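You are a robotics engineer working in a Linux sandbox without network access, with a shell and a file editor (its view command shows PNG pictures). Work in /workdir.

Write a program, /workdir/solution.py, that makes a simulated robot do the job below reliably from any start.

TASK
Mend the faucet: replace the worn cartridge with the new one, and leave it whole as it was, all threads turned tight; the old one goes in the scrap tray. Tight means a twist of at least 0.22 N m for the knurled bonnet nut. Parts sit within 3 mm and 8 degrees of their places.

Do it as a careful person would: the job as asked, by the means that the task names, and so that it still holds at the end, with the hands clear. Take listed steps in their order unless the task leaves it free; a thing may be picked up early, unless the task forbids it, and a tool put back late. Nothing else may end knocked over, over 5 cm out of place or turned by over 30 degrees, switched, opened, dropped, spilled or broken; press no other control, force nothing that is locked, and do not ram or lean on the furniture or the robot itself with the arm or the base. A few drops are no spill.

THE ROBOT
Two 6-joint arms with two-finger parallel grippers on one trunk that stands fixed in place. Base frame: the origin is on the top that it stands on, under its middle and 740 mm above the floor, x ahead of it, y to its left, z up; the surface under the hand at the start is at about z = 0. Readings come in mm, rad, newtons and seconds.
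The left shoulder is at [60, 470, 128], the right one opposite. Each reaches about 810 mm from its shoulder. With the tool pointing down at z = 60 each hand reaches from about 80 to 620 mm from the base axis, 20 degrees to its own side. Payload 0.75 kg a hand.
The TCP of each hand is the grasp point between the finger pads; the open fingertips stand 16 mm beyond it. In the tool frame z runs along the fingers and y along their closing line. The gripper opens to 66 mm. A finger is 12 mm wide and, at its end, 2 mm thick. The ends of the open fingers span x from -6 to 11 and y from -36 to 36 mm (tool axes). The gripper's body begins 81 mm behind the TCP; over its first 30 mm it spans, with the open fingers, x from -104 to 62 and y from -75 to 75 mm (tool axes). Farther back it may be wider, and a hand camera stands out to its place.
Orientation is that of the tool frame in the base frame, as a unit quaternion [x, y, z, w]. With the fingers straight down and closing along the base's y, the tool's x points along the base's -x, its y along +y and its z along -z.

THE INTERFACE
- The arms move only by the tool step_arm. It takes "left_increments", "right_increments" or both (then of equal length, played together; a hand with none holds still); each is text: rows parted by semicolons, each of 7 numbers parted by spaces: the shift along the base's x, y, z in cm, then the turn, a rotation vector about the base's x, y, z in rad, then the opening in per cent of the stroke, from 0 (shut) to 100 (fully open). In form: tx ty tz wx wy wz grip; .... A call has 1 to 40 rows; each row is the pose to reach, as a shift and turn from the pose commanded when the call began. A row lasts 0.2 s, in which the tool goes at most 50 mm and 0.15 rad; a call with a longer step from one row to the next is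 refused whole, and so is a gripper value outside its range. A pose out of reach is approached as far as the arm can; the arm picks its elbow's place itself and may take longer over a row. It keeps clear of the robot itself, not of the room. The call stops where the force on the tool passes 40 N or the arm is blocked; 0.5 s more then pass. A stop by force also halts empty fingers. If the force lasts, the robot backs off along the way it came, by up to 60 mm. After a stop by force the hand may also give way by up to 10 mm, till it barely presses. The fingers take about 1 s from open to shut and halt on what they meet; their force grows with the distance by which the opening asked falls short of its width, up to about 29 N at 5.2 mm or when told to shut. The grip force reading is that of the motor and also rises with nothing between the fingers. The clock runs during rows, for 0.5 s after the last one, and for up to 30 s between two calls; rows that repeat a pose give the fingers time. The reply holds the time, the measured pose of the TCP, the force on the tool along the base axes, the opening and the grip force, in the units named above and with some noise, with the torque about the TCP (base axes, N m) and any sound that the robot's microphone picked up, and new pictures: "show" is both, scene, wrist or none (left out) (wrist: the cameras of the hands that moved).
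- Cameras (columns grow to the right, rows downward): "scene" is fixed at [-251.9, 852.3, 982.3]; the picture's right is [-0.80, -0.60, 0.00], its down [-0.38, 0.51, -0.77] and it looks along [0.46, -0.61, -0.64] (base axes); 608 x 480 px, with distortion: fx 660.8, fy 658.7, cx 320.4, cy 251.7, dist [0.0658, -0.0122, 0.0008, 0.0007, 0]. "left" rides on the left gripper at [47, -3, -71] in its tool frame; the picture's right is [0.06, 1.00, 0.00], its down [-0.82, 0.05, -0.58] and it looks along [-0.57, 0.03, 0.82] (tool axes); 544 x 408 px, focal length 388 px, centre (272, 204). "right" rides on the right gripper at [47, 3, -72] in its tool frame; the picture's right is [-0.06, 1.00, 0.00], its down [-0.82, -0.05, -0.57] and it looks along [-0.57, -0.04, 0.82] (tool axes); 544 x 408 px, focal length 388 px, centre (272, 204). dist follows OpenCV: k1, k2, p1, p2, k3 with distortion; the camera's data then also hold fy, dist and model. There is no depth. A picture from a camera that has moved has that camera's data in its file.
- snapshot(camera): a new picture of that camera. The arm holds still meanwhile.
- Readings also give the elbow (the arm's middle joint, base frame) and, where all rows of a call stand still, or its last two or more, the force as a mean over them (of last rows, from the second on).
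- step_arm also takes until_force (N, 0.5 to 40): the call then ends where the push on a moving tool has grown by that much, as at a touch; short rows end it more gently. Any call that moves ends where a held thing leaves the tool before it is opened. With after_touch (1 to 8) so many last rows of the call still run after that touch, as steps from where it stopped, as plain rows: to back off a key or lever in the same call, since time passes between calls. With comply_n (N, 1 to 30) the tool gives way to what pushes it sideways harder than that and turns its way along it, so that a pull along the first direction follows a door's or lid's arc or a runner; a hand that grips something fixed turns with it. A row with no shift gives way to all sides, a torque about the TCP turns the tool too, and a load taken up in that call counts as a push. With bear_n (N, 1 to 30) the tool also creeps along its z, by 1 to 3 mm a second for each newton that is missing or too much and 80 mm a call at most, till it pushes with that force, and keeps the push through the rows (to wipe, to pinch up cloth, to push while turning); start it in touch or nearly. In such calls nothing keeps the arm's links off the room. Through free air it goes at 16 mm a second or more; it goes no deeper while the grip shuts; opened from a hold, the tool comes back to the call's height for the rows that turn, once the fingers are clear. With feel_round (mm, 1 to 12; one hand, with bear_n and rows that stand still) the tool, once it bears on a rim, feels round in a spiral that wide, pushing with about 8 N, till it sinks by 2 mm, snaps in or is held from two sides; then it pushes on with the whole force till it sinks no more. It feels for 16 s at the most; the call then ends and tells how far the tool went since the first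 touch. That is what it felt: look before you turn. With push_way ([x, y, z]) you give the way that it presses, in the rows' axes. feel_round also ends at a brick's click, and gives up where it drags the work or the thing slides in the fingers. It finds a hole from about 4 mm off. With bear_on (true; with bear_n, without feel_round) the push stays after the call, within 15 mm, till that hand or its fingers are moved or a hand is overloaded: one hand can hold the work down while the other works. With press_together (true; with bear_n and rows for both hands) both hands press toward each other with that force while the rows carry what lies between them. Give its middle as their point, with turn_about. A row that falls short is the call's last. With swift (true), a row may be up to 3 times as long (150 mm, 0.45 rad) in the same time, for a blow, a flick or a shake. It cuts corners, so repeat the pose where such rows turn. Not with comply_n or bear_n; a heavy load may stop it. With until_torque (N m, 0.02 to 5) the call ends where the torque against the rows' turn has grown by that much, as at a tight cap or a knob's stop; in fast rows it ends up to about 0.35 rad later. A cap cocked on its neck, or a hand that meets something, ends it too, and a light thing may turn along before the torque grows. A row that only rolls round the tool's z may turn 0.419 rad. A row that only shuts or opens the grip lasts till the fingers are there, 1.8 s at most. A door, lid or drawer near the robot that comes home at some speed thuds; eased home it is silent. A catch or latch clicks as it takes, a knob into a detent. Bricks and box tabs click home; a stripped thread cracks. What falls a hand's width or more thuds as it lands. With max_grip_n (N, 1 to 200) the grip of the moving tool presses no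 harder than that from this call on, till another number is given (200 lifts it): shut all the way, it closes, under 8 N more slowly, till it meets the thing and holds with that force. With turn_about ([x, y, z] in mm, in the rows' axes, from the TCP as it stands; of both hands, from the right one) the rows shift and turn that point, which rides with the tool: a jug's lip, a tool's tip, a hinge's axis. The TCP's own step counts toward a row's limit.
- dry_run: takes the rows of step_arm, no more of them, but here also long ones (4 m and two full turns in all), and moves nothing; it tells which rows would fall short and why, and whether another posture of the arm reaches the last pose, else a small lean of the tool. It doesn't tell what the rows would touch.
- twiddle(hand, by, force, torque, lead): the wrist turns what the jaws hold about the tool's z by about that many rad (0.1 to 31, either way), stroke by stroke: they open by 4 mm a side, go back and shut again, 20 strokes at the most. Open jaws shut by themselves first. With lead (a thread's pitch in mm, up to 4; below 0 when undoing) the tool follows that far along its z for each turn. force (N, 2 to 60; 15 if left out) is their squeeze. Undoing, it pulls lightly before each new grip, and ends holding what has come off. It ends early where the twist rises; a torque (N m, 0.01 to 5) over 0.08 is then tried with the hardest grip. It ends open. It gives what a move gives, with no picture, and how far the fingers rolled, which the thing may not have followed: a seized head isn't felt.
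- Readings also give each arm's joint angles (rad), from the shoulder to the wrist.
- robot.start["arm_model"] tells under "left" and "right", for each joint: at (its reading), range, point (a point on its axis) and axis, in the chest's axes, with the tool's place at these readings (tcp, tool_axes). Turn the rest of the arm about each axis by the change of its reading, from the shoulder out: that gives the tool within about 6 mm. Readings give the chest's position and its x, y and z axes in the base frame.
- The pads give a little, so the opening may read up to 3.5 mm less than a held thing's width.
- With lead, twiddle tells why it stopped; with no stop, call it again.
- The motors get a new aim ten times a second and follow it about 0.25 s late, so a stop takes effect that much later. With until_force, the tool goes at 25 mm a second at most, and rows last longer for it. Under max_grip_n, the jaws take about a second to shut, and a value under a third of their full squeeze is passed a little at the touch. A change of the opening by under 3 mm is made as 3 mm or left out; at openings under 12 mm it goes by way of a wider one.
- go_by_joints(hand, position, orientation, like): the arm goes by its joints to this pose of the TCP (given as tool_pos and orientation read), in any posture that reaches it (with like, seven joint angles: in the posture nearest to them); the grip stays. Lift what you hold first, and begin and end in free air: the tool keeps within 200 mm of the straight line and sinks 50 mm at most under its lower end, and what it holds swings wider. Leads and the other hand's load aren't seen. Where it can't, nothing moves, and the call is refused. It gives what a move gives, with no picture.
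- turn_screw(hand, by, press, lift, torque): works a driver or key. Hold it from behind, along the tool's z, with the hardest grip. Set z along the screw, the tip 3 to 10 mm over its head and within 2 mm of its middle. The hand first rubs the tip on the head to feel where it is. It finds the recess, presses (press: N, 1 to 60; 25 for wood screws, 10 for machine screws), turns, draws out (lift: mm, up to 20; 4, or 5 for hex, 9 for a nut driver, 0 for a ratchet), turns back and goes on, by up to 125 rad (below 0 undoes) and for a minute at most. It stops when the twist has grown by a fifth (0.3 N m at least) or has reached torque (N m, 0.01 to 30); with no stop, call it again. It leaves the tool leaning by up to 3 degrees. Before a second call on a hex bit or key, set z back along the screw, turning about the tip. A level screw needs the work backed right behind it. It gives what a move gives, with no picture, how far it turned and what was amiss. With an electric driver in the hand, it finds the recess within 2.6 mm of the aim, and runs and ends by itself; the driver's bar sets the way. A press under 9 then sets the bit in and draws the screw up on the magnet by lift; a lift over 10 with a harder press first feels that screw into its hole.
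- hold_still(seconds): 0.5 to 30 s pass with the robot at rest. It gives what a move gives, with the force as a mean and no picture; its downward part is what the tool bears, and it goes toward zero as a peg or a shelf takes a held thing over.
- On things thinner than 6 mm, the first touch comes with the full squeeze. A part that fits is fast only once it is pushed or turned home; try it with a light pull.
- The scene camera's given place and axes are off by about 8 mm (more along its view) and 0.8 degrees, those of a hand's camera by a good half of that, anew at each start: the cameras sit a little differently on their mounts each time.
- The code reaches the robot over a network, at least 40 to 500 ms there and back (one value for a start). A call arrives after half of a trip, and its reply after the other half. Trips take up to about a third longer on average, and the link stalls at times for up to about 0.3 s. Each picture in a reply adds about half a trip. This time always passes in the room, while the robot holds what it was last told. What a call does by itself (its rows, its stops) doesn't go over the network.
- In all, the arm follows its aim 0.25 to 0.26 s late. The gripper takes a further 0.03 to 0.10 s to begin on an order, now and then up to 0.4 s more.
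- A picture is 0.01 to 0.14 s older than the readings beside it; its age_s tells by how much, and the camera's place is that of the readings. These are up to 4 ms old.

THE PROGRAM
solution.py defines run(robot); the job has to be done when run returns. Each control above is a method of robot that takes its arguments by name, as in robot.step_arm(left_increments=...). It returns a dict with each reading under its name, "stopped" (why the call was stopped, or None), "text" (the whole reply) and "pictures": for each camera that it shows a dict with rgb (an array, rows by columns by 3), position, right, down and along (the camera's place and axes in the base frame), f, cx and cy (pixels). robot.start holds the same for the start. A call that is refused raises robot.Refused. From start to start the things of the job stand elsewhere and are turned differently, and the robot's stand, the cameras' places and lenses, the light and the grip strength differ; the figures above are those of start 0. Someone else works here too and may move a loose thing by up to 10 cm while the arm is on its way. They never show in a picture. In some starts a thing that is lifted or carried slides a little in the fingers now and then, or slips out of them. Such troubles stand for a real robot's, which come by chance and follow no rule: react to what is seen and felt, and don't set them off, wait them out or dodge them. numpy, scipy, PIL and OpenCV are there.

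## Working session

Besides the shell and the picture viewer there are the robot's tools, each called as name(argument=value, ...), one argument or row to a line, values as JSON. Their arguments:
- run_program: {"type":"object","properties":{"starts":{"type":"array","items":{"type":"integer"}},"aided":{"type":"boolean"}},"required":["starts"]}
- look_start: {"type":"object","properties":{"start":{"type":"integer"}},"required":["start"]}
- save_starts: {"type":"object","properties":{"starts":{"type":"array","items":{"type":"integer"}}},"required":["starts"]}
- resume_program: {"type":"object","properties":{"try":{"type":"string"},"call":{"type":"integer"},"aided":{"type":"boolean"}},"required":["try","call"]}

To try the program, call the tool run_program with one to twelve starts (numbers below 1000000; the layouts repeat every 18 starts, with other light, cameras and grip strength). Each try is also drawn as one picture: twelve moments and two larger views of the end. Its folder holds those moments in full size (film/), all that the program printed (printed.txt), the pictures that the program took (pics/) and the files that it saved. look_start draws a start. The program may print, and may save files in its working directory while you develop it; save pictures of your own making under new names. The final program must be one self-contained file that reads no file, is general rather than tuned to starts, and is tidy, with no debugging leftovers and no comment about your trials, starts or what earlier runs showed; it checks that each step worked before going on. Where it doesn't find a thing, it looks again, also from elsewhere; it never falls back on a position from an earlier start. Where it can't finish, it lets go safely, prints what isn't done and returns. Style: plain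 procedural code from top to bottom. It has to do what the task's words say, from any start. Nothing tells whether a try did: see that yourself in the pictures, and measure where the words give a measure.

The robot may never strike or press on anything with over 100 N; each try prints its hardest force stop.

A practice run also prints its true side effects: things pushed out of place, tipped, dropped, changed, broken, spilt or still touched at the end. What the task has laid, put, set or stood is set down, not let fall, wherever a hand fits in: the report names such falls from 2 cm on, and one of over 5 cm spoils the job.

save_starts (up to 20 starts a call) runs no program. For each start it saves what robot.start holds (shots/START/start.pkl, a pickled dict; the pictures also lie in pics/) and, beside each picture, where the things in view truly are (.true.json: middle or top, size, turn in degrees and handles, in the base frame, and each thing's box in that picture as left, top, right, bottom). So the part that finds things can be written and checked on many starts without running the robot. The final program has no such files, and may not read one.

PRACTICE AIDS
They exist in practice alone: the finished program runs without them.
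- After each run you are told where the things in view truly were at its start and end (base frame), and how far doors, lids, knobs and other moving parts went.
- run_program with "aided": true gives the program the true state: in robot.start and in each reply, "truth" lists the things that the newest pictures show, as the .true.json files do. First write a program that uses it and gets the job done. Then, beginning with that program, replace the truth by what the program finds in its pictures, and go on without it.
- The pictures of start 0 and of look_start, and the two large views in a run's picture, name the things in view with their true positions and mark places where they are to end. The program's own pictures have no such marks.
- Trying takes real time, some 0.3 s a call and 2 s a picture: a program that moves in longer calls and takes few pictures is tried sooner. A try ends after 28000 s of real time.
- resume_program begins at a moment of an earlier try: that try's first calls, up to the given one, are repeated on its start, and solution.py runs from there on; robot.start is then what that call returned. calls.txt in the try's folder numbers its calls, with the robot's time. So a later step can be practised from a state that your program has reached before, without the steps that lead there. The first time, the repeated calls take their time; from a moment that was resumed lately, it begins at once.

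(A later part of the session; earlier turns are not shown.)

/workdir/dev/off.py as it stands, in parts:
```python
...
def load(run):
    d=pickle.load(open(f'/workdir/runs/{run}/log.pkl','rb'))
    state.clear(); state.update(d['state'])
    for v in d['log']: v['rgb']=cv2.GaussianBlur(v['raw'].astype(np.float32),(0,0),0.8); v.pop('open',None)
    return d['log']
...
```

run_program(
  starts=[6000,6001,6002,6003,6004,6005,6006,6007,6008,6009,6010,6011],
  aided=false,
)

```text
start 6000: the program ran to its end; ended at 912 s after 578 calls; force stops 0; side effects: none; picture: runs/060_start6000/film.png
truly, at the start (base frame, mm): faucet middle [306.0, -35.0, 59.0], turned -63.0 degrees; new cartridge middle [396.0, 307.0, 37.0], turned -152.0 degrees; chrome dome cap middle [338.0, -18.0, 121.0], turned -63.0 degrees; chrome lever handle middle [304.0, -36.0, 150.0], turned -63.0 degrees; scrap tray top [332.0, -326.0, 4.0], turned -87.0 degrees; scrap tray middle [332.0, -326.0, 15.0], turned -87.0 degrees; white parts tray middle [365.0, 337.0, 8.0], turned -101.0 degrees; orange crew t-shirt middle [557.0, -418.0, 44.0], its own corners (two of the hem, then the upper outer ends) [[463.0, -425.0, 3.0], [567.0, -399.0, 2.0], [476.0, -546.0, 12.0], [488.0, -358.0, 1.0]], the middle of its top edge [667.0, -449.0, 5.0], 12% lying open; faucet leaflet middle [625.0, 266.0, 133.0], turned -90.0 degrees
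truly, at the end (base frame, mm): faucet middle [306.0, -36.0, 59.0], turned -63.0 degrees; new cartridge middle [337.0, -21.0, 118.0], turned -63.0 degrees; chrome dome cap middle [338.0, -20.0, 121.0], turned -58.0 degrees; chrome lever handle middle [304.0, -37.0, 150.0], turned -63.0 degrees; worn cartridge middle [332.0, -326.0, 37.0], turned -95.0 degrees; scrap tray top [333.0, -326.0, 4.0], turned -87.0 degrees; scrap tray middle [333.0, -326.0, 15.0], turned -87.0 degrees; white parts tray middle [365.0, 337.0, 8.0], turned -101.0 degrees; orange crew t-shirt middle [557.0, -418.0, 44.0], its own corners (two of the hem, then the upper outer ends) [[463.0, -425.0, 3.0], [567.0, -399.0, 2.0], [476.0, -546.0, 12.0], [488.0, -358.0, 1.0]], the middle of its top edge [667.0, -449.0, 5.0], 12% lying open; faucet leaflet middle [625.0, 266.0, 133.0], turned -90.0 degrees

start 6001: the program ran to its end; ended at 860 s after 577 calls; force stops 0; side effects: none; picture: runs/060_start6001/film.png
truly, at the start (base frame, mm): faucet middle [297.0, -54.0, 59.0], turned -124.0 degrees; new cartridge middle [331.0, 322.0, 37.0], turned 60.0 degrees; chrome dome cap middle [326.0, -74.0, 121.0], turned -124.0 degrees; chrome lever handle middle [295.0, -53.0, 150.0], turned -124.0 degrees; scrap tray top [335.0, -310.0, 4.0], turned -105.0 degrees; scrap tray middle [335.0, -310.0, 15.0], turned -105.0 degrees; faucet leaflet middle [578.0, 193.0, 133.0], turned -104.0 degrees; white parts tray middle [291.0, 344.0, 8.0], turned -80.0 degrees; orange crew t-shirt middle [557.0, -417.0, 44.0], its own corners (two of the hem, then the upper outer ends) [[463.0, -425.0, 3.0], [567.0, -399.0, 2.0], [476.0, -546.0, 12.0], [488.0, -358.0, 1.0]], the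 middle of its top edge [667.0, -449.0, 5.0], 12% lying open
truly, at the end (base frame, mm): faucet middle [297.0, -57.0, 59.0], turned -126.0 degrees; new cartridge middle [325.0, -78.0, 118.0], turned -125.0 degrees; knurled bonnet nut middle [325.0, -78.0, 117.0], turned -172.0 degrees; chrome dome cap middle [325.0, -78.0, 121.0], turned -127.0 degrees; chrome lever handle middle [295.0, -56.0, 150.0], turned -126.0 degrees; worn cartridge middle [333.0, -307.0, 37.0], turned -151.0 degrees; scrap tray top [335.0, -310.0, 4.0], turned -105.0 degrees; white parts tray middle [291.0, 344.0, 8.0], turned -80.0 degrees; scrap tray middle [335.0, -310.0, 15.0], turned -105.0 degrees; orange crew t-shirt middle [557.0, -417.0, 44.0], its own corners (two of the hem, then the upper outer ends) [[463.0, -425.0, 3.0], [567.0, -399.0, 2.0], [476.0, -546.0, 12.0], [488.0, -358.0, 1.0]], the middle of its top edge [667.0, -449.0, 5.0], 12% lying open

start 6002: the program ran to its end; ended at 921 s after 507 calls; force stops 0; side effects: none; picture: runs/060_start6002/film.png
truly, at the start (base frame, mm): faucet middle [255.0, 151.0, 59.0], turned -90.0 degrees; new cartridge middle [394.0, 403.0, 37.0], turned -178.0 degrees; chrome dome cap middle [290.0, 151.0, 121.0], turned -90.0 degrees; chrome lever handle middle [252.0, 151.0, 150.0], turned -90.0 degrees; scrap tray top [302.0, -237.0, 4.0], turned -85.0 degrees; white parts tray middle [365.0, 369.0, 8.0], turned -110.0 degrees; scrap tray middle [302.0, -237.0, 15.0], turned -85.0 degrees; orange crew t-shirt middle [557.0, -367.0, 44.0], its own corners (two of the hem, then the upper outer ends) [[463.0, -375.0, 3.0], [567.0, -349.0, 2.0], [476.0, -496.0, 12.0], [488.0, -308.0, 1.0]], the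 middle of its top edge [667.0, -399.0, 5.0], 12% lying open; faucet leaflet middle [594.0, 232.0, 133.0], turned -92.0 degrees
truly, at the end (base frame, mm): faucet middle [256.0, 151.0, 59.0], turned -91.0 degrees; chrome dome cap middle [291.0, 150.0, 121.0], turned -94.0 degrees; chrome lever handle middle [253.0, 151.0, 150.0], turned -92.0 degrees; worn cartridge middle [304.0, -235.0, 37.0], turned -69.0 degrees; scrap tray top [302.0, -237.0, 4.0], turned -85.0 degrees; white parts tray middle [365.0, 369.0, 8.0], turned -110.0 degrees; scrap tray middle [302.0, -237.0, 15.0], turned -85.0 degrees; orange crew t-shirt middle [557.0, -367.0, 44.0], its own corners (two of the hem, then the upper outer ends) [[463.0, -375.0, 3.0], [567.0, -349.0, 2.0], [476.0, -496.0, 12.0], [488.0, -308.0, 1.0]], the middle of its top edge [667.0, -399.0, 5.0], 12% lying open; faucet leaflet middle [594.0, 232.0, 133.0], turned -92.0 degrees

start 6003: the program ran to its end; ended at 830 s after 526 calls; force stops 0; side effects: none; picture: runs/060_start6003/film.png
truly, at the start (base frame, mm): faucet middle [243.0, 62.0, 59.0], turned -71.0 degrees; new cartridge middle [278.0, 331.0, 37.0], turned 58.0 degrees; chrome dome cap middle [276.0, 73.0, 121.0], turned -71.0 degrees; chrome lever handle middle [240.0, 61.0, 150.0], turned -71.0 degrees; scrap tray top [233.0, -248.0, 4.0], turned -90.0 degrees; faucet leaflet middle [517.0, 246.0, 133.0], turned -92.0 degrees; white parts tray middle [301.0, 351.0, 8.0], turned -110.0 degrees; scrap tray middle [233.0, -248.0, 15.0], turned -90.0 degrees; orange crew t-shirt middle [507.0, -368.0, 44.0], its own corners (two of the hem, then the upper outer ends) [[413.0, -375.0, 3.0], [517.0, -349.0, 2.0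], [426.0, -496.0, 12.0], [438.0, -308.0, 1.0]], the middle of its top edge [617.0, -399.0, 5.0], 12% lying open
truly, at the end (base frame, mm): faucet middle [243.0, 62.0, 59.0], turned -70.0 degrees; chrome dome cap middle [276.0, 74.0, 121.0], turned -64.0 degrees; chrome lever handle middle [241.0, 61.0, 150.0], turned -71.0 degrees; worn cartridge middle [234.0, -244.0, 37.0], turned -89.0 degrees; scrap tray top [233.0, -248.0, 4.0], turned -90.0 degrees; white parts tray middle [301.0, 351.0, 8.0], turned -110.0 degrees; orange crew t-shirt middle [507.0, -368.0, 44.0], its own corners (two of the hem, then the upper outer ends) [[413.0, -375.0, 3.0], [517.0, -349.0, 2.0], [426.0, -496.0, 12.0], [438.0, -308.0, 1.0]], the middle of its top edge [617.0, -399.0, 5.0], 12% lying open; scrap tray middle [233.0, -248.0, 15.0], turned -90.0 degrees; faucet leaflet middle [517.0, 246.0, 133.0], turned -92.0 degrees

start 6004: the program ran to its end; ended at 833 s after 580 calls; force stops 0; side effects: none; picture: runs/060_start6004/film.png
truly, at the start (base frame, mm): faucet middle [191.0, 55.0, 59.0], turned -155.0 degrees; new cartridge middle [246.0, 332.0, 37.0], turned 6.0 degrees; chrome dome cap middle [206.0, 23.0, 121.0], turned -155.0 degrees; chrome lever handle middle [190.0, 57.0, 150.0], turned -155.0 degrees; scrap tray top [308.0, -260.0, 4.0], turned -84.0 degrees; white parts tray middle [252.0, 358.0, 8.0], turned -75.0 degrees; scrap tray middle [308.0, -260.0, 15.0], turned -84.0 degrees; faucet leaflet middle [535.0, 339.0, 133.0], turned -90.0 degrees; orange crew t-shirt middle [507.0, -367.0, 44.0], its own corners (two of the hem, then the upper outer ends) [[413.0, -375.0, 3.0], [517.0, -349.0, 2.0], [426.0, -496.0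, 12.0], [438.0, -308.0, 1.0]], the middle of its top edge [617.0, -399.0, 5.0], 12% lying open
truly, at the end (base frame, mm): faucet middle [191.0, 56.0, 59.0], turned -154.0 degrees; chrome dome cap middle [207.0, 24.0, 121.0], turned -159.0 degrees; chrome lever handle middle [190.0, 58.0, 150.0], turned -153.0 degrees; worn cartridge middle [310.0, -257.0, 37.0], turned 174.0 degrees; scrap tray top [308.0, -260.0, 4.0], turned -84.0 degrees; white parts tray middle [252.0, 358.0, 8.0], turned -75.0 degrees; scrap tray middle [308.0, -260.0, 15.0], turned -84.0 degrees; faucet leaflet middle [535.0, 339.0, 133.0], turned -90.0 degrees; orange crew t-shirt middle [507.0, -367.0, 44.0], its own corners (two of the hem, then the upper outer ends) [[413.0, -375.0, 3.0], [517.0, -349.0, 2.0], [426.0, -496.0, 12.0], [438.0, -308.0, 1.0]], the middle of its top edge [617.0, -399.0, 5.0], 12% lying open

start 6005: the program ran to its end; ended at 801 s after 542 calls; force stops 0; side effects: none; picture: runs/060_start6005/film.png
truly, at the start (base frame, mm): faucet middle [250.0, 95.0, 59.0], turned -85.0 degrees; new cartridge middle [253.0, 263.0, 37.0], turned 162.0 degrees; chrome dome cap middle [285.0, 98.0, 121.0], turned -85.0 degrees; chrome lever handle middle [247.0, 95.0, 150.0], turned -85.0 degrees; scrap tray top [219.0, -240.0, 4.0], turned -110.0 degrees; faucet leaflet middle [482.0, 181.0, 133.0], turned -92.0 degrees; white parts tray middle [257.0, 298.0, 8.0], turned -80.0 degrees; scrap tray middle [219.0, -240.0, 15.0], turned -110.0 degrees
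truly, at the end (base frame, mm): faucet middle [249.0, 93.0, 59.0], turned -86.0 degrees; chrome dome cap middle [284.0, 96.0, 121.0], turned -83.0 degrees; chrome lever handle middle [247.0, 91.0, 150.0], turned -83.0 degrees; worn cartridge middle [219.0, -238.0, 37.0], turned -49.0 degrees; scrap tray top [219.0, -240.0, 4.0], turned -110.0 degrees; orange crew t-shirt middle [457.0, -418.0, 44.0], its own corners (two of the hem, then the upper outer ends) [[363.0, -425.0, 3.0], [467.0, -399.0, 2.0], [376.0, -546.0, 12.0], [388.0, -358.0, 1.0]], the middle of its top edge [567.0, -449.0, 5.0], 12% lying open; white parts tray middle [257.0, 298.0, 8.0], turned -80.0 degrees; scrap tray middle [219.0, -240.0, 15.0], turned -110.0 degrees; faucet leaflet middle [482.0, 181.0, 133.0], turned -92.0 degrees

start 6006: the program ran to its end; ended at 818 s after 540 calls; force stops 0; side effects: none; picture: runs/060_start6006/film.png
truly, at the start (base frame, mm): faucet middle [207.0, 32.0, 59.0], turned -113.0 degrees; new cartridge middle [288.0, 355.0, 37.0], turned 48.0 degrees; chrome dome cap middle [239.0, 18.0, 121.0], turned -113.0 degrees; chrome lever handle middle [205.0, 33.0, 150.0], turned -113.0 degrees; scrap tray top [234.0, -245.0, 4.0], turned -85.0 degrees; faucet leaflet middle [509.0, 223.0, 133.0], turned -85.0 degrees; white parts tray middle [257.0, 336.0, 8.0], turned -58.0 degrees; scrap tray middle [234.0, -245.0, 15.0], turned -85.0 degrees
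truly, at the end (base frame, mm): faucet middle [206.0, 34.0, 59.0], turned -112.0 degrees; chrome dome cap middle [239.0, 21.0, 121.0], turned -112.0 degrees; chrome lever handle middle [203.0, 35.0, 150.0], turned -110.0 degrees; white parts tray middle [257.0, 336.0, 8.0], turned -58.0 degrees; orange crew t-shirt middle [507.0, -418.0, 44.0], its own corners (two of the hem, then the upper outer ends) [[413.0, -425.0, 3.0], [517.0, -399.0, 2.0], [426.0, -546.0, 12.0], [438.0, -358.0, 1.0]], the middle of its top edge [617.0, -449.0, 5.0], 12% lying open; scrap tray middle [234.0, -245.0, 15.0], turned -85.0 degrees; faucet leaflet middle [509.0, 223.0, 133.0], turned -85.0 degrees

start 6007: the program ran to its end; ended at 898 s after 558 calls; force stops 0; side effects: none; picture: runs/060_start6007/film.png
truly, at the start (base frame, mm): faucet middle [227.0, 40.0, 59.0], turned -82.0 degrees; new cartridge middle [305.0, 347.0, 37.0], turned -107.0 degrees; chrome dome cap middle [262.0, 45.0, 121.0], turned -82.0 degrees; chrome lever handle middle [224.0, 39.0, 150.0], turned -82.0 degrees; scrap tray top [291.0, -314.0, 4.0], turned -61.0 degrees; faucet leaflet middle [558.0, 208.0, 133.0], turned -83.0 degrees; white parts tray middle [334.0, 346.0, 8.0], turned -86.0 degrees; scrap tray middle [291.0, -314.0, 15.0], turned -61.0 degrees
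truly, at the end (base frame, mm): faucet middle [228.0, 41.0, 59.0], turned -81.0 degrees; chrome dome cap middle [263.0, 46.0, 121.0], turned -88.0 degrees; chrome lever handle middle [225.0, 40.0, 150.0], turned -81.0 degrees; worn cartridge middle [292.0, -313.0, 37.0], turned -112.0 degrees; scrap tray top [291.0, -314.0, 4.0], turned -61.0 degrees; white parts tray middle [334.0, 346.0, 8.0], turned -86.0 degrees; scrap tray middle [291.0, -314.0, 15.0], turned -61.0 degrees; orange crew t-shirt middle [557.0, -418.0, 44.0], its own corners (two of the hem, then the upper outer ends) [[463.0, -425.0, 3.0], [567.0, -399.0, 2.0], [476.0, -546.0, 12.0], [488.0, -358.0, 1.0]], the middle of its top edge [667.0, -449.0, 5.0], 12% lying open; faucet leaflet middle [558.0, 208.0, 133.0], turned -83.0 degrees

start 6008: the program ran to its end; ended at 818 s after 538 calls; force stops 0; side effects: none; picture: runs/060_start6008/film.png
truly, at the start (base frame, mm): faucet middle [211.0, 99.0, 59.0], turned -171.0 degrees; new cartridge middle [282.0, 340.0, 37.0], turned -104.0 degrees; chrome dome cap middle [217.0, 64.0, 121.0], turned -171.0 degrees; chrome lever handle middle [211.0, 101.0, 150.0], turned -171.0 degrees; scrap tray top [317.0, -237.0, 4.0], turned -79.0 degrees; faucet leaflet middle [519.0, 259.0, 133.0], turned -91.0 degrees; white parts tray middle [285.0, 377.0, 8.0], turned -85.0 degrees; orange crew t-shirt middle [507.0, -367.0, 44.0], its own corners (two of the hem, then the upper outer ends) [[413.0, -375.0, 3.0], [517.0, -349.0, 2.0], [426.0, -496.0, 12.0], [438.0, -308.0, 1.0]], the middle of its top edge [617.0, -399.0, 5.0], 12% lying open; scrap tray middle [317.0, -237.0, 15.0], turned -79.0 degrees
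truly, at the end (base frame, mm): faucet middle [211.0, 100.0, 59.0], turned -170.0 degrees; chrome dome cap middle [218.0, 65.0, 121.0], turned -172.0 degrees; chrome lever handle middle [211.0, 102.0, 150.0], turned -169.0 degrees; worn cartridge middle [318.0, -234.0, 37.0], turned 162.0 degrees; scrap tray top [317.0, -237.0, 4.0], turned -79.0 degrees; white parts tray middle [285.0, 377.0, 8.0], turned -85.0 degrees; orange crew t-shirt middle [507.0, -367.0, 44.0], its own corners (two of the hem, then the upper outer ends) [[413.0, -375.0, 3.0], [517.0, -349.0, 2.0], [426.0, -496.0, 12.0], [438.0, -308.0, 1.0]], the middle of its top edge [617.0, -399.0, 5.0], 12% lying open; scrap tray middle [317.0, -237.0, 15.0], turned -79.0 degrees; faucet leaflet middle [519.0, 259.0, 133.0], turned -91.0 degrees

start 6009: the program ran to its end; ended at 922 s after 637 calls; force stops 0; side effects: none; picture: runs/060_start6009/film.png
truly, at the start (base frame, mm): faucet middle [268.0, -67.0, 59.0], turned -83.0 degrees; new cartridge middle [298.0, 274.0, 37.0], turned -77.0 degrees; chrome dome cap middle [303.0, -63.0, 121.0], turned -83.0 degrees; chrome lever handle middle [265.0, -67.0, 150.0], turned -83.0 degrees; scrap tray top [301.0, -314.0, 4.0], turned -66.0 degrees; scrap tray middle [301.0, -314.0, 15.0], turned -66.0 degrees; white parts tray middle [301.0, 241.0, 8.0], turned -86.0 degrees; faucet leaflet middle [524.0, 181.0, 133.0], turned -86.0 degrees; orange crew t-shirt middle [507.0, -467.0, 44.0], its own corners (two of the hem, then the upper outer ends) [[413.0, -475.0, 3.0], [517.0, -449.0, 2.0], [426.0, -596.0, 12.0], [438.0, -408.0, 1.0]], the middle of its top edge [617.0, -499.0, 5.0], 12% lying open
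truly, at the end (base frame, mm): faucet middle [268.0, -69.0, 59.0], turned -84.0 degrees; new cartridge middle [302.0, -66.0, 118.0], turned -82.0 degrees; knurled bonnet nut middle [303.0, -66.0, 117.0], turned -157.0 degrees; chrome dome cap middle [304.0, -65.0, 122.0], turned -88.0 degrees; chrome lever handle middle [265.0, -67.0, 150.0], turned -87.0 degrees; worn cartridge middle [301.0, -315.0, 37.0], turned -109.0 degrees; scrap tray top [301.0, -314.0, 4.0], turned -66.0 degrees; scrap tray middle [301.0, -314.0, 15.0], turned -66.0 degrees; orange crew t-shirt middle [507.0, -467.0, 44.0], its own corners (two of the hem, then the upper outer ends) [[413.0, -475.0, 3.0], [517.0, -449.0, 2.0], [426.0, -596.0, 12.0], [438.0, -408.0, 1.0]], the middle of its top edge [617.0, -499.0, 5.0], 12% lying open; white parts tray middle [301.0, 241.0, 8.0], turned -86.0 degrees; faucet leaflet middle [524.0, 181.0, 133.0], turned -86.0 degrees

start 6010: the program ran to its end; ended at 1062 s after 600 calls; force stops 0; side effects: none; picture: runs/060_start6010/film.png
truly, at the start (base frame, mm): faucet middle [311.0, 21.0, 59.0], turned -146.0 degrees; new cartridge middle [383.0, 331.0, 37.0], turned -173.0 degrees; chrome dome cap middle [331.0, -8.0, 121.0], turned -146.0 degrees; chrome lever handle middle [310.0, 23.0, 150.0], turned -146.0 degrees; scrap tray top [319.0, -254.0, 4.0], turned -58.0 degrees; scrap tray middle [319.0, -254.0, 15.0], turned -58.0 degrees; white parts tray middle [351.0, 303.0, 8.0], turned -104.0 degrees; faucet leaflet middle [613.0, 205.0, 133.0], turned -87.0 degrees
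truly, at the end (base frame, mm): faucet middle [311.0, 18.0, 59.0], turned -148.0 degrees; new cartridge middle [329.0, -12.0, 118.0], turned -149.0 degrees; chrome dome cap middle [330.0, -12.0, 121.0], turned -153.0 degrees; chrome lever handle middle [310.0, 20.0, 150.0], turned -148.0 degrees; worn cartridge middle [317.0, -252.0, 37.0], turned -167.0 degrees; scrap tray top [319.0, -254.0, 4.0], turned -58.0 degrees; white parts tray middle [351.0, 303.0, 8.0], turned -104.0 degrees; scrap tray middle [319.0, -254.0, 15.0], turned -58.0 degrees; orange crew t-shirt middle [557.0, -417.0, 44.0], its own corners (two of the hem, then the upper outer ends) [[463.0, -425.0, 3.0], [567.0, -399.0, 2.0], [476.0, -546.0, 12.0], [488.0, -358.0, 1.0]], the middle of its top edge [667.0, -449.0, 5.0], 12% lying open

start 6011: the program ran to its end; ended at 814 s after 572 calls; force stops 0; side effects: none; picture: runs/060_start6011/film.png
truly, at the start (base frame, mm): faucet middle [232.0, -51.0, 59.0], turned -117.0 degrees; new cartridge middle [351.0, 346.0, 37.0], turned 45.0 degrees; chrome dome cap middle [264.0, -67.0, 121.0], turned -117.0 degrees; chrome lever handle middle [230.0, -50.0, 150.0], turned -117.0 degrees; scrap tray top [282.0, -309.0, 4.0], turned -62.0 degrees; scrap tray middle [282.0, -309.0, 15.0], turned -62.0 degrees; white parts tray middle [312.0, 304.0, 8.0], turned -91.0 degrees; faucet leaflet middle [599.0, 190.0, 133.0], turned -92.0 degrees; orange crew t-shirt middle [557.0, -418.0, 44.0], its own corners (two of the hem, then the upper outer ends) [[463.0, -425.0, 3.0], [567.0, -399.0, 2.0], [476.0, -546.0, 12.0], [488.0, -358.0, 1.0]], the middle of its top edge [667.0, -449.0, 5.0], 12% lying open
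truly, at the end (base frame, mm): faucet middle [233.0, -55.0, 59.0], turned -119.0 degrees; new cartridge middle [263.0, -71.0, 118.0], turned -118.0 degrees; chrome dome cap middle [264.0, -72.0, 121.0], turned -120.0 degrees; chrome lever handle middle [232.0, -51.0, 150.0], turned -123.0 degrees; worn cartridge middle [280.0, -307.0, 37.0], turned -145.0 degrees; scrap tray top [282.0, -309.0, 4.0], turned -62.0 degrees; scrap tray middle [282.0, -309.0, 15.0], turned -62.0 degrees; white parts tray middle [312.0, 304.0, 8.0], turned -91.0 degrees; orange crew t-shirt middle [557.0, -418.0, 44.0], its own corners (two of the hem, then the upper outer ends) [[463.0, -425.0, 3.0], [567.0, -399.0, 2.0], [476.0, -546.0, 12.0], [488.0, -358.0, 1.0]], the middle of its top edge [667.0, -449.0, 5.0], 12% lying open
```

```bash
cd /workdir; for s in runs/060_*; do echo "$s: $(cat $s/printed.txt 2>/dev/null| head -5)"; done; ls runs/060_start6006/film
```

```text
runs/060_start6000: 
runs/060_start6001: 
runs/060_start6002: 
runs/060_start6003: 
runs/060_start6004: 
runs/060_start6005: 
runs/060_start6006: 
runs/060_start6007: 
runs/060_start6008: 
runs/060_start6009: 
runs/060_start6010: 
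runs/060_start6011: 
00_0s.png
01_37s.png
02_61s.png
03_97s.png
04_136s.png
05_188s.png
06_242s.png
07_346s.png
08_478s.png
09_626s.png
10_700s.png
11_818s.png
```

View /workdir/runs/060_start6006/film.png

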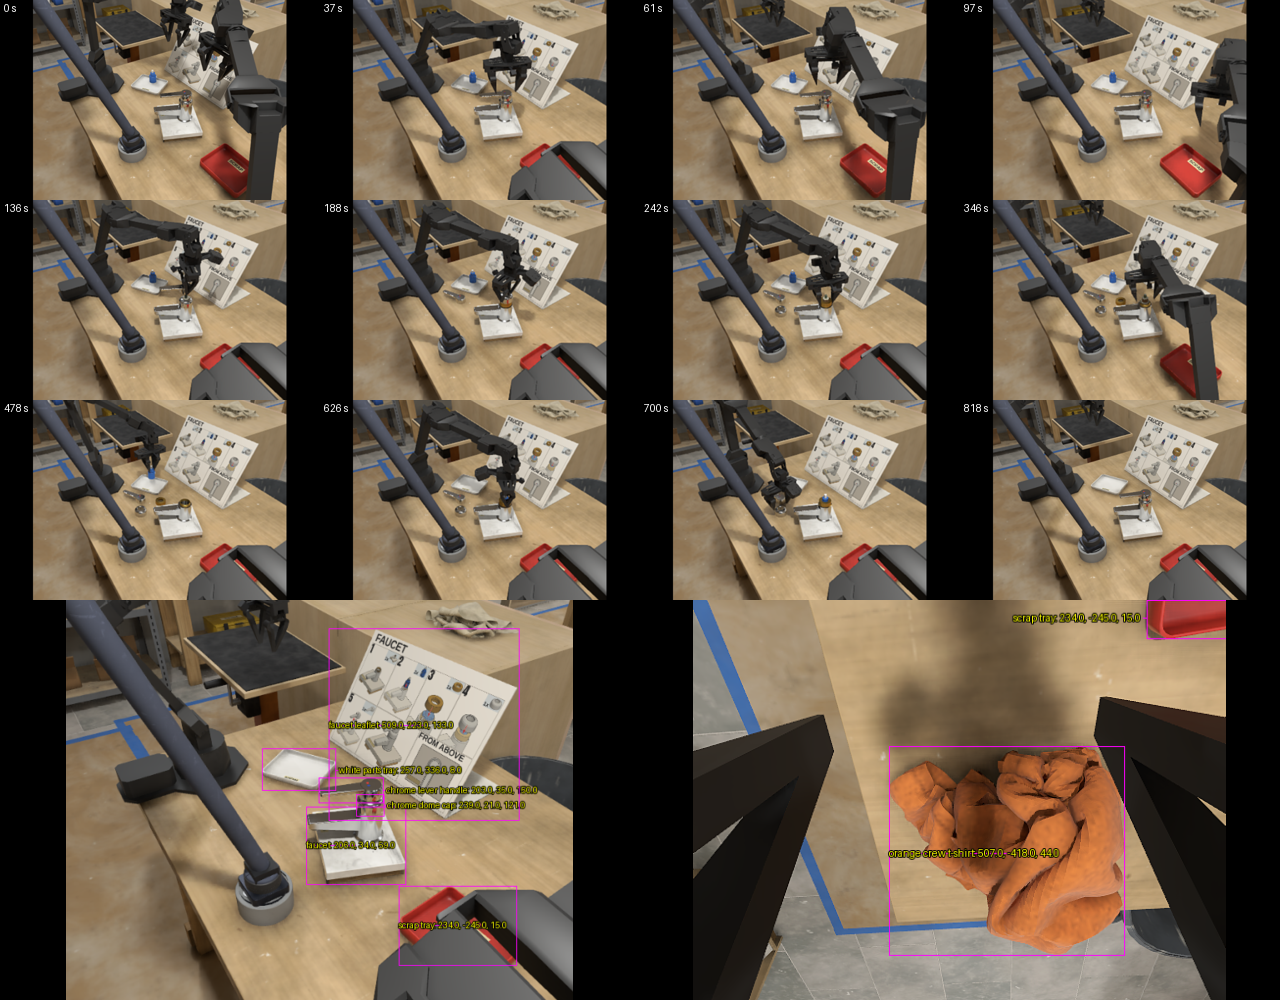

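```bash
cd /workdir; cat > dev/endcheck.py <<'EOF'
import glob, sys, cv2, numpy as np, json, os
tiles=[]
for run in sorted(glob.glob(f'/workdir/runs/{sys.argv[1]}_*')):
    pics=sorted(glob.glob(run+'/pics/*_left.png')+glob.glob(run+'/pics/*_right.png'),key=lambda p:int(os.path.basename(p).split('_')[0]))
    def red(p):
        im=cv2.imread(p).astype(float); b,g,r=im[...,0],im[...,1],im[...,2]
        return ((np.minimum(r-2*g+b,r-b)/(r+25))>0.42).sum()
    def zc(p): return json.load(open(p[:-3]+'json'))['position']
    trays=[p for p in pics if p.endswith('right.png') and red(p)>12000 and zc(p)[2]>290 and zc(p)[1]<-200]
    row=[]
    for p in (trays[-1], pics[-4]):
        im=cv2.imread(p)[::-1,::-1]
        im=np.ascontiguousarray(cv2.resize(im[60:,70:-70],None,fx=0.52,fy=0.52,interpolation=cv2.INTER_AREA))
        cv2.putText(im,run[-4:]+' '+os.path.basename(p)[:-4],(3,12),cv2.FONT_HERSHEY_SIMPLEX,0.4,(0,255,255),1,cv2.LINE_AA)
        row.append(im)
    tiles.append(np.hstack(row))
while len(tiles)%3: tiles.append(np.zeros_like(tiles[0]))
cv2.imwrite('/workdir/pics/v.png',np.vstack([np.hstack(tiles[i:i+3]) for i in range(0,len(tiles),3)]))
EOF
python3 dev/endcheck.py 060
```

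```text
(no output)
```

View /workdir/pics/v.png

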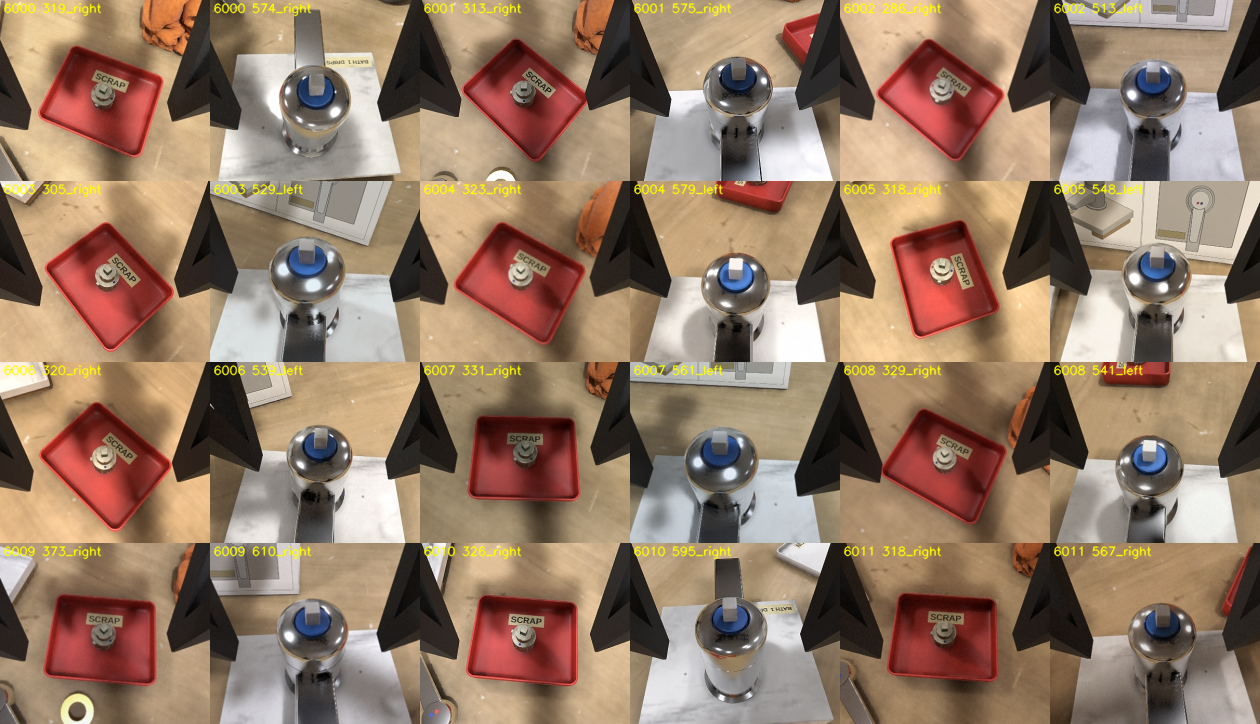

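run_program(
  starts=[6012,6013,6014,6015,6016,6017,7003,7005,7007,7010,7013,7017],
  aided=false,
)

```text
start 6012: the program ran to its end; ended at 1052 s after 619 calls; force stops 0; side effects: none; picture: runs/061_start6012/film.png
truly, at the start (base frame, mm): faucet middle [343.0, 8.0, 59.0], turned -115.0 degrees; new cartridge middle [333.0, 314.0, 37.0], turned 119.0 degrees; chrome dome cap middle [375.0, -7.0, 121.0], turned -115.0 degrees; chrome lever handle middle [341.0, 9.0, 150.0], turned -115.0 degrees; scrap tray top [330.0, -279.0, 4.0], turned -69.0 degrees; scrap tray middle [330.0, -279.0, 15.0], turned -69.0 degrees; white parts tray middle [327.0, 364.0, 8.0], turned -83.0 degrees; faucet leaflet middle [614.0, 259.0, 133.0], turned -91.0 degrees
truly, at the end (base frame, mm): faucet middle [344.0, 4.0, 59.0], turned -117.0 degrees; new cartridge middle [375.0, -12.0, 118.0], turned -116.0 degrees; chrome dome cap middle [376.0, -12.0, 121.0], turned -103.0 degrees; chrome lever handle middle [343.0, 6.0, 150.0], turned -119.0 degrees; worn cartridge middle [328.0, -277.0, 37.0], turned -137.0 degrees; scrap tray top [330.0, -279.0, 4.0], turned -69.0 degrees; white parts tray middle [327.0, 364.0, 8.0], turned -83.0 degrees; scrap tray middle [330.0, -279.0, 15.0], turned -69.0 degrees; orange crew t-shirt middle [557.0, -367.0, 44.0], its own corners (two of the hem, then the upper outer ends) [[463.0, -375.0, 3.0], [567.0, -349.0, 2.0], [476.0, -496.0, 12.0], [488.0, -308.0, 1.0]], the middle of its top edge [667.0, -399.0, 5.0], 12% lying open; faucet leaflet middle [614.0, 259.0, 133.0], turned -91.0 degrees

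start 6013: the program ran to its end; ended at 941 s after 532 calls; force stops 0; side effects: none; picture: runs/061_start6013/film.png
truly, at the start (base frame, mm): faucet middle [290.0, 57.0, 59.0], turned -106.0 degrees; new cartridge middle [355.0, 275.0, 37.0], turned -6.0 degrees; chrome dome cap middle [324.0, 47.0, 121.0], turned -106.0 degrees; chrome lever handle middle [287.0, 57.0, 150.0], turned -106.0 degrees; scrap tray top [328.0, -228.0, 4.0], turned -73.0 degrees; scrap tray middle [328.0, -228.0, 15.0], turned -73.0 degrees; white parts tray middle [359.0, 308.0, 8.0], turned -92.0 degrees; faucet leaflet middle [587.0, 289.0, 133.0], turned -88.0 degrees
truly, at the end (base frame, mm): faucet middle [290.0, 54.0, 59.0], turned -108.0 degrees; chrome dome cap middle [324.0, 43.0, 121.0], turned -106.0 degrees; chrome lever handle middle [287.0, 54.0, 150.0], turned -106.0 degrees; worn cartridge middle [331.0, -225.0, 37.0], turned -126.0 degrees; scrap tray top [328.0, -228.0, 4.0], turned -73.0 degrees; white parts tray middle [359.0, 308.0, 8.0], turned -92.0 degrees; scrap tray middle [328.0, -228.0, 15.0], turned -73.0 degrees; orange crew t-shirt middle [557.0, -418.0, 44.0], its own corners (two of the hem, then the upper outer ends) [[463.0, -425.0, 3.0], [567.0, -399.0, 2.0], [476.0, -546.0, 12.0], [488.0, -358.0, 1.0]], the middle of its top edge [667.0, -449.0, 5.0], 12% lying open; faucet leaflet middle [587.0, 289.0, 133.0], turned -88.0 degrees

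start 6014: the program ran to its end; ended at 847 s after 517 calls; force stops 0; side effects: none; picture: runs/061_start6014/film.png
truly, at the start (base frame, mm): faucet middle [281.0, -31.0, 59.0], turned -150.0 degrees; new cartridge middle [325.0, 333.0, 37.0], turned -20.0 degrees; chrome dome cap middle [299.0, -61.0, 121.0], turned -150.0 degrees; chrome lever handle middle [280.0, -28.0, 150.0], turned -150.0 degrees; scrap tray top [303.0, -269.0, 4.0], turned -82.0 degrees; scrap tray middle [303.0, -269.0, 15.0], turned -82.0 degrees; white parts tray middle [339.0, 285.0, 8.0], turned -89.0 degrees; faucet leaflet middle [561.0, 293.0, 133.0], turned -91.0 degrees; orange crew t-shirt middle [507.0, -418.0, 44.0], its own corners (two of the hem, then the upper outer ends) [[413.0, -425.0, 3.0], [517.0, -399.0, 2.0], [426.0, -546.0, 12.0], [438.0, -358.0, 1.0]], the middle of its top edge [617.0, -449.0, 5.0], 12% lying open
truly, at the end (base frame, mm): faucet middle [281.0, -34.0, 59.0], turned -151.0 degrees; new cartridge middle [297.0, -64.0, 118.0], turned -151.0 degrees; chrome dome cap middle [298.0, -65.0, 121.0], turned -155.0 degrees; chrome lever handle middle [279.0, -31.0, 150.0], turned -151.0 degrees; worn cartridge middle [302.0, -267.0, 37.0], turned -171.0 degrees; scrap tray top [303.0, -269.0, 4.0], turned -82.0 degrees; orange crew t-shirt middle [507.0, -418.0, 44.0], its own corners (two of the hem, then the upper outer ends) [[413.0, -425.0, 3.0], [517.0, -399.0, 2.0], [426.0, -546.0, 12.0], [438.0, -358.0, 1.0]], the middle of its top edge [617.0, -449.0, 5.0], 12% lying open; scrap tray middle [303.0, -269.0, 15.0], turned -82.0 degrees; white parts tray middle [339.0, 285.0, 8.0], turned -89.0 degrees; faucet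 leaflet middle [561.0, 293.0, 133.0], turned -91.0 degrees

start 6015: the program ran to its end; ended at 1048 s after 601 calls; force stops 0; side effects: none; picture: runs/061_start6015/film.png
truly, at the start (base frame, mm): faucet middle [354.0, 109.0, 59.0], turned -134.0 degrees; new cartridge middle [329.0, 391.0, 37.0], turned 127.0 degrees; chrome dome cap middle [380.0, 84.0, 121.0], turned -134.0 degrees; chrome lever handle middle [352.0, 110.0, 150.0], turned -134.0 degrees; scrap tray top [330.0, -226.0, 4.0], turned -60.0 degrees; white parts tray middle [292.0, 393.0, 8.0], turned -106.0 degrees; faucet leaflet middle [599.0, 319.0, 133.0], turned -90.0 degrees; scrap tray middle [330.0, -226.0, 15.0], turned -60.0 degrees
truly, at the end (base frame, mm): faucet middle [354.0, 109.0, 59.0], turned -134.0 degrees; chrome dome cap middle [380.0, 84.0, 121.0], turned -136.0 degrees; chrome lever handle middle [351.0, 109.0, 150.0], turned -131.0 degrees; worn cartridge middle [332.0, -228.0, 37.0], turned -107.0 degrees; scrap tray top [330.0, -226.0, 4.0], turned -60.0 degrees; white parts tray middle [291.0, 393.0, 8.0], turned -106.0 degrees; scrap tray middle [330.0, -226.0, 15.0], turned -60.0 degrees; orange crew t-shirt middle [557.0, -368.0, 44.0], its own corners (two of the hem, then the upper outer ends) [[463.0, -375.0, 3.0], [567.0, -349.0, 2.0], [476.0, -496.0, 12.0], [488.0, -308.0, 1.0]], the middle of its top edge [667.0, -399.0, 5.0], 12% lying open; faucet leaflet middle [599.0, 319.0, 133.0], turned -90.0 degrees

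start 6016: the program ran to its end; ended at 969 s after 608 calls; force stops 0; side effects: none; picture: runs/061_start6016/film.png
truly, at the start (base frame, mm): faucet middle [277.0, 62.0, 59.0], turned -56.0 degrees; new cartridge middle [330.0, 356.0, 37.0], turned -140.0 degrees; chrome dome cap middle [306.0, 81.0, 121.0], turned -56.0 degrees; chrome lever handle middle [274.0, 60.0, 150.0], turned -56.0 degrees; scrap tray top [332.0, -322.0, 4.0], turned -101.0 degrees; white parts tray middle [311.0, 322.0, 8.0], turned -114.0 degrees; scrap tray middle [332.0, -322.0, 15.0], turned -101.0 degrees; faucet leaflet middle [593.0, 187.0, 133.0], turned -98.0 degrees
truly, at the end (base frame, mm): faucet middle [277.0, 66.0, 59.0], turned -59.0 degrees; chrome dome cap middle [307.0, 84.0, 121.0], turned -60.0 degrees; chrome lever handle middle [275.0, 64.0, 150.0], turned -58.0 degrees; worn cartridge middle [334.0, -320.0, 37.0], turned -98.0 degrees; scrap tray top [332.0, -322.0, 4.0], turned -101.0 degrees; scrap tray middle [332.0, -322.0, 15.0], turned -101.0 degrees; white parts tray middle [311.0, 322.0, 8.0], turned -114.0 degrees; orange crew t-shirt middle [557.0, -418.0, 44.0], its own corners (two of the hem, then the upper outer ends) [[463.0, -425.0, 3.0], [567.0, -399.0, 2.0], [476.0, -546.0, 12.0], [488.0, -358.0, 1.0]], the middle of its top edge [667.0, -449.0, 5.0], 12% lying open
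Setback: the bonnet nut slipped out of the left hand.

start 6017: the program ran to its end; ended at 938 s after 605 calls; force stops 0; side effects: none; picture: runs/061_start6017/film.png
truly, at the start (base frame, mm): faucet middle [310.0, 14.0, 59.0], turned -24.0 degrees; new cartridge middle [312.0, 249.0, 37.0], turned -87.0 degrees; chrome dome cap middle [324.0, 46.0, 121.0], turned -24.0 degrees; chrome lever handle middle [309.0, 11.0, 150.0], turned -24.0 degrees; scrap tray top [297.0, -291.0, 4.0], turned -109.0 degrees; scrap tray middle [297.0, -291.0, 15.0], turned -109.0 degrees; white parts tray middle [350.0, 239.0, 8.0], turned -114.0 degrees; faucet leaflet middle [565.0, 139.0, 133.0], turned -93.0 degrees
truly, at the end (base frame, mm): faucet middle [309.0, 17.0, 59.0], turned -22.0 degrees; chrome dome cap middle [322.0, 50.0, 121.0], turned -23.0 degrees; chrome lever handle middle [309.0, 15.0, 150.0], turned -21.0 degrees; worn cartridge middle [297.0, -290.0, 37.0], turned -49.0 degrees; scrap tray top [297.0, -291.0, 4.0], turned -109.0 degrees; scrap tray middle [297.0, -291.0, 15.0], turned -109.0 degrees; orange crew t-shirt middle [507.0, -468.0, 44.0], its own corners (two of the hem, then the upper outer ends) [[413.0, -475.0, 3.0], [517.0, -449.0, 2.0], [426.0, -596.0, 12.0], [438.0, -408.0, 1.0]], the middle of its top edge [617.0, -499.0, 5.0], 12% lying open; white parts tray middle [346.0, 242.0, 8.0], turned -114.0 degrees

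start 7003: the program ran to its end; ended at 1269 s after 673 calls; force stops 0; side effects: none; picture: runs/061_start7003/film.png
truly, at the start (base frame, mm): faucet middle [290.0, 57.0, 59.0], turned -106.0 degrees; new cartridge middle [355.0, 275.0, 37.0], turned -6.0 degrees; chrome dome cap middle [324.0, 47.0, 121.0], turned -106.0 degrees; chrome lever handle middle [287.0, 57.0, 150.0], turned -106.0 degrees; scrap tray top [328.0, -228.0, 4.0], turned -73.0 degrees; white parts tray middle [359.0, 308.0, 8.0], turned -92.0 degrees; scrap tray middle [328.0, -228.0, 15.0], turned -73.0 degrees; faucet leaflet middle [587.0, 289.0, 133.0], turned -88.0 degrees
truly, at the end (base frame, mm): faucet middle [290.0, 55.0, 59.0], turned -107.0 degrees; chrome dome cap middle [324.0, 44.0, 121.0], turned -173.0 degrees; chrome lever handle middle [288.0, 56.0, 150.0], turned -108.0 degrees; worn cartridge middle [330.0, -227.0, 37.0], turned -127.0 degrees; white parts tray middle [359.0, 308.0, 8.0], turned -92.0 degrees; scrap tray middle [328.0, -228.0, 15.0], turned -73.0 degrees; orange crew t-shirt middle [557.0, -418.0, 44.0], its own corners (two of the hem, then the upper outer ends) [[463.0, -425.0, 3.0], [567.0, -399.0, 2.0], [476.0, -546.0, 12.0], [488.0, -358.0, 1.0]], the middle of its top edge [667.0, -449.0, 5.0], 12% lying open; faucet leaflet middle [587.0, 289.0, 133.0], turned -88.0 degrees
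Setback: the dome cap slipped out of the left hand.

start 7005: the program ran to its end; ended at 901 s after 561 calls; force stops 0; side effects: none; picture: runs/061_start7005/film.png
truly, at the start (base frame, mm): faucet middle [354.0, 109.0, 59.0], turned -134.0 degrees; new cartridge middle [329.0, 391.0, 37.0], turned 127.0 degrees; chrome dome cap middle [380.0, 84.0, 121.0], turned -134.0 degrees; chrome lever handle middle [352.0, 110.0, 150.0], turned -134.0 degrees; scrap tray top [330.0, -226.0, 4.0], turned -60.0 degrees; scrap tray middle [330.0, -226.0, 15.0], turned -60.0 degrees; white parts tray middle [292.0, 393.0, 8.0], turned -106.0 degrees; faucet leaflet middle [599.0, 319.0, 133.0], turned -90.0 degrees
truly, at the end (base frame, mm): faucet middle [353.0, 105.0, 59.0], turned -136.0 degrees; chrome dome cap middle [377.0, 79.0, 121.0], turned -138.0 degrees; chrome lever handle middle [351.0, 107.0, 150.0], turned -137.0 degrees; worn cartridge middle [327.0, -223.0, 37.0], turned -106.0 degrees; scrap tray top [330.0, -226.0, 4.0], turned -60.0 degrees; white parts tray middle [292.0, 393.0, 8.0], turned -106.0 degrees; scrap tray middle [330.0, -226.0, 15.0], turned -60.0 degrees; orange crew t-shirt middle [557.0, -368.0, 44.0], its own corners (two of the hem, then the upper outer ends) [[463.0, -375.0, 3.0], [567.0, -349.0, 2.0], [476.0, -496.0, 12.0], [488.0, -308.0, 1.0]], the middle of its top edge [667.0, -399.0, 5.0], 12% lying open; faucet leaflet middle [599.0, 319.0, 133.0], turned -90.0 degrees

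start 7007: the program ran to its end; ended at 910 s after 605 calls; force stops 0; side effects: none; picture: runs/061_start7007/film.png
truly, at the start (base frame, mm): faucet middle [310.0, 14.0, 59.0], turned -24.0 degrees; new cartridge middle [312.0, 249.0, 37.0], turned -87.0 degrees; chrome dome cap middle [324.0, 46.0, 121.0], turned -24.0 degrees; chrome lever handle middle [309.0, 11.0, 150.0], turned -24.0 degrees; scrap tray top [297.0, -291.0, 4.0], turned -109.0 degrees; white parts tray middle [350.0, 240.0, 8.0], turned -114.0 degrees; faucet leaflet middle [565.0, 139.0, 133.0], turned -93.0 degrees; scrap tray middle [297.0, -291.0, 15.0], turned -109.0 degrees
truly, at the end (base frame, mm): faucet middle [310.0, 10.0, 59.0], turned -26.0 degrees; chrome dome cap middle [326.0, 42.0, 121.0], turned -27.0 degrees; chrome lever handle middle [310.0, 7.0, 150.0], turned -25.0 degrees; worn cartridge middle [298.0, -291.0, 37.0], turned -48.0 degrees; scrap tray top [297.0, -291.0, 4.0], turned -109.0 degrees; scrap tray middle [297.0, -291.0, 15.0], turned -109.0 degrees; orange crew t-shirt middle [507.0, -467.0, 44.0], its own corners (two of the hem, then the upper outer ends) [[413.0, -475.0, 3.0], [517.0, -449.0, 2.0], [426.0, -596.0, 12.0], [438.0, -408.0, 1.0]], the middle of its top edge [617.0, -499.0, 5.0], 12% lying open; white parts tray middle [350.0, 239.0, 8.0], turned -114.0 degrees
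Setback: the lever has been moved.

start 7010: the program ran to its end; ended at 830 s after 560 calls; force stops 0; side effects: none; picture: runs/061_start7010/film.png
truly, at the start (base frame, mm): faucet middle [255.0, 151.0, 59.0], turned -90.0 degrees; new cartridge middle [394.0, 403.0, 37.0], turned -178.0 degrees; chrome dome cap middle [290.0, 151.0, 121.0], turned -90.0 degrees; chrome lever handle middle [252.0, 151.0, 150.0], turned -90.0 degrees; scrap tray top [302.0, -237.0, 4.0], turned -85.0 degrees; white parts tray middle [365.0, 369.0, 8.0], turned -110.0 degrees; faucet leaflet middle [594.0, 232.0, 133.0], turned -92.0 degrees; scrap tray middle [302.0, -237.0, 15.0], turned -85.0 degrees; orange crew t-shirt middle [557.0, -367.0, 44.0], its own corners (two of the hem, then the upper outer ends) [[463.0, -375.0, 3.0], [567.0, -349.0, 2.0], [476.0, -496.0, 12.0], [488.0, -308.0, 1.0]], the middle of its top edge [667.0, -399.0, 5.0], 12% lying open
truly, at the end (base frame, mm): faucet middle [256.0, 148.0, 59.0], turned -92.0 degrees; chrome dome cap middle [292.0, 147.0, 121.0], turned -94.0 degrees; chrome lever handle middle [254.0, 148.0, 150.0], turned -92.0 degrees; worn cartridge middle [306.0, -234.0, 37.0], turned -70.0 degrees; scrap tray top [302.0, -237.0, 4.0], turned -85.0 degrees; white parts tray middle [365.0, 369.0, 8.0], turned -110.0 degrees; scrap tray middle [302.0, -237.0, 15.0], turned -85.0 degrees; orange crew t-shirt middle [557.0, -367.0, 44.0], its own corners (two of the hem, then the upper outer ends) [[463.0, -375.0, 3.0], [567.0, -349.0, 2.0], [476.0, -496.0, 12.0], [488.0, -308.0, 1.0]], the middle of its top edge [667.0, -399.0, 5.0], 12% lying open; faucet leaflet middle [594.0, 232.0, 133.0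], turned -92.0 degrees

start 7013: the program ran to its end; ended at 788 s after 532 calls; force stops 0; side effects: none; picture: runs/061_start7013/film.png
truly, at the start (base frame, mm): faucet middle [250.0, 95.0, 59.0], turned -85.0 degrees; new cartridge middle [253.0, 263.0, 37.0], turned 162.0 degrees; chrome dome cap middle [285.0, 98.0, 121.0], turned -85.0 degrees; chrome lever handle middle [247.0, 95.0, 150.0], turned -85.0 degrees; scrap tray top [219.0, -240.0, 4.0], turned -110.0 degrees; faucet leaflet middle [482.0, 181.0, 133.0], turned -92.0 degrees; white parts tray middle [257.0, 298.0, 8.0], turned -80.0 degrees; scrap tray middle [219.0, -240.0, 15.0], turned -110.0 degrees
truly, at the end (base frame, mm): faucet middle [250.0, 90.0, 59.0], turned -87.0 degrees; chrome dome cap middle [286.0, 92.0, 121.0], turned -83.0 degrees; chrome lever handle middle [248.0, 91.0, 150.0], turned -88.0 degrees; worn cartridge middle [219.0, -237.0, 37.0], turned -49.0 degrees; orange crew t-shirt middle [457.0, -418.0, 44.0], its own corners (two of the hem, then the upper outer ends) [[363.0, -425.0, 3.0], [467.0, -399.0, 2.0], [376.0, -546.0, 12.0], [388.0, -358.0, 1.0]], the middle of its top edge [567.0, -449.0, 5.0], 12% lying open; white parts tray middle [257.0, 298.0, 8.0], turned -80.0 degrees; scrap tray middle [219.0, -240.0, 15.0], turned -110.0 degrees; faucet leaflet middle [482.0, 181.0, 133.0], turned -92.0 degrees

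start 7017: the program ran to its end; ended at 1133 s after 744 calls; force stops 0; side effects: none; picture: runs/061_start7017/film.png
truly, at the start (base frame, mm): faucet middle [268.0, -67.0, 59.0], turned -83.0 degrees; new cartridge middle [298.0, 273.0, 37.0], turned -77.0 degrees; chrome dome cap middle [303.0, -63.0, 121.0], turned -83.0 degrees; chrome lever handle middle [265.0, -67.0, 150.0], turned -83.0 degrees; scrap tray top [301.0, -315.0, 4.0], turned -66.0 degrees; scrap tray middle [301.0, -315.0, 15.0], turned -66.0 degrees; white parts tray middle [301.0, 241.0, 8.0], turned -86.0 degrees; faucet leaflet middle [524.0, 181.0, 133.0], turned -86.0 degrees; orange crew t-shirt middle [507.0, -468.0, 44.0], its own corners (two of the hem, then the upper outer ends) [[413.0, -475.0, 3.0], [517.0, -449.0, 2.0], [426.0, -596.0, 12.0], [438.0, -408.0, 1.0]], the middle of its top edge [617.0, -499.0, 5.0], 12% lying open
truly, at the end (base frame, mm): faucet middle [268.0, -68.0, 59.0], turned -84.0 degrees; new cartridge middle [303.0, -64.0, 118.0], turned -84.0 degrees; knurled bonnet nut middle [304.0, -64.0, 117.0], turned -145.0 degrees; chrome dome cap middle [304.0, -64.0, 121.0], turned -87.0 degrees; chrome lever handle middle [266.0, -64.0, 150.0], turned -90.0 degrees; worn cartridge middle [300.0, -314.0, 37.0], turned -109.0 degrees; scrap tray top [301.0, -315.0, 4.0], turned -66.0 degrees; scrap tray middle [301.0, -315.0, 15.0], turned -66.0 degrees; orange crew t-shirt middle [507.0, -468.0, 44.0], its own corners (two of the hem, then the upper outer ends) [[413.0, -475.0, 3.0], [517.0, -449.0, 2.0], [426.0, -596.0, 12.0], [438.0, -408.0, 1.0]], the middle of its top edge [617.0, -499.0, 5.0], 12% lying open; white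 parts tray middle [301.0, 241.0, 8.0], turned -86.0 degrees; faucet leaflet middle [524.0, 181.0, 133.0], turned -86.0 degrees
```

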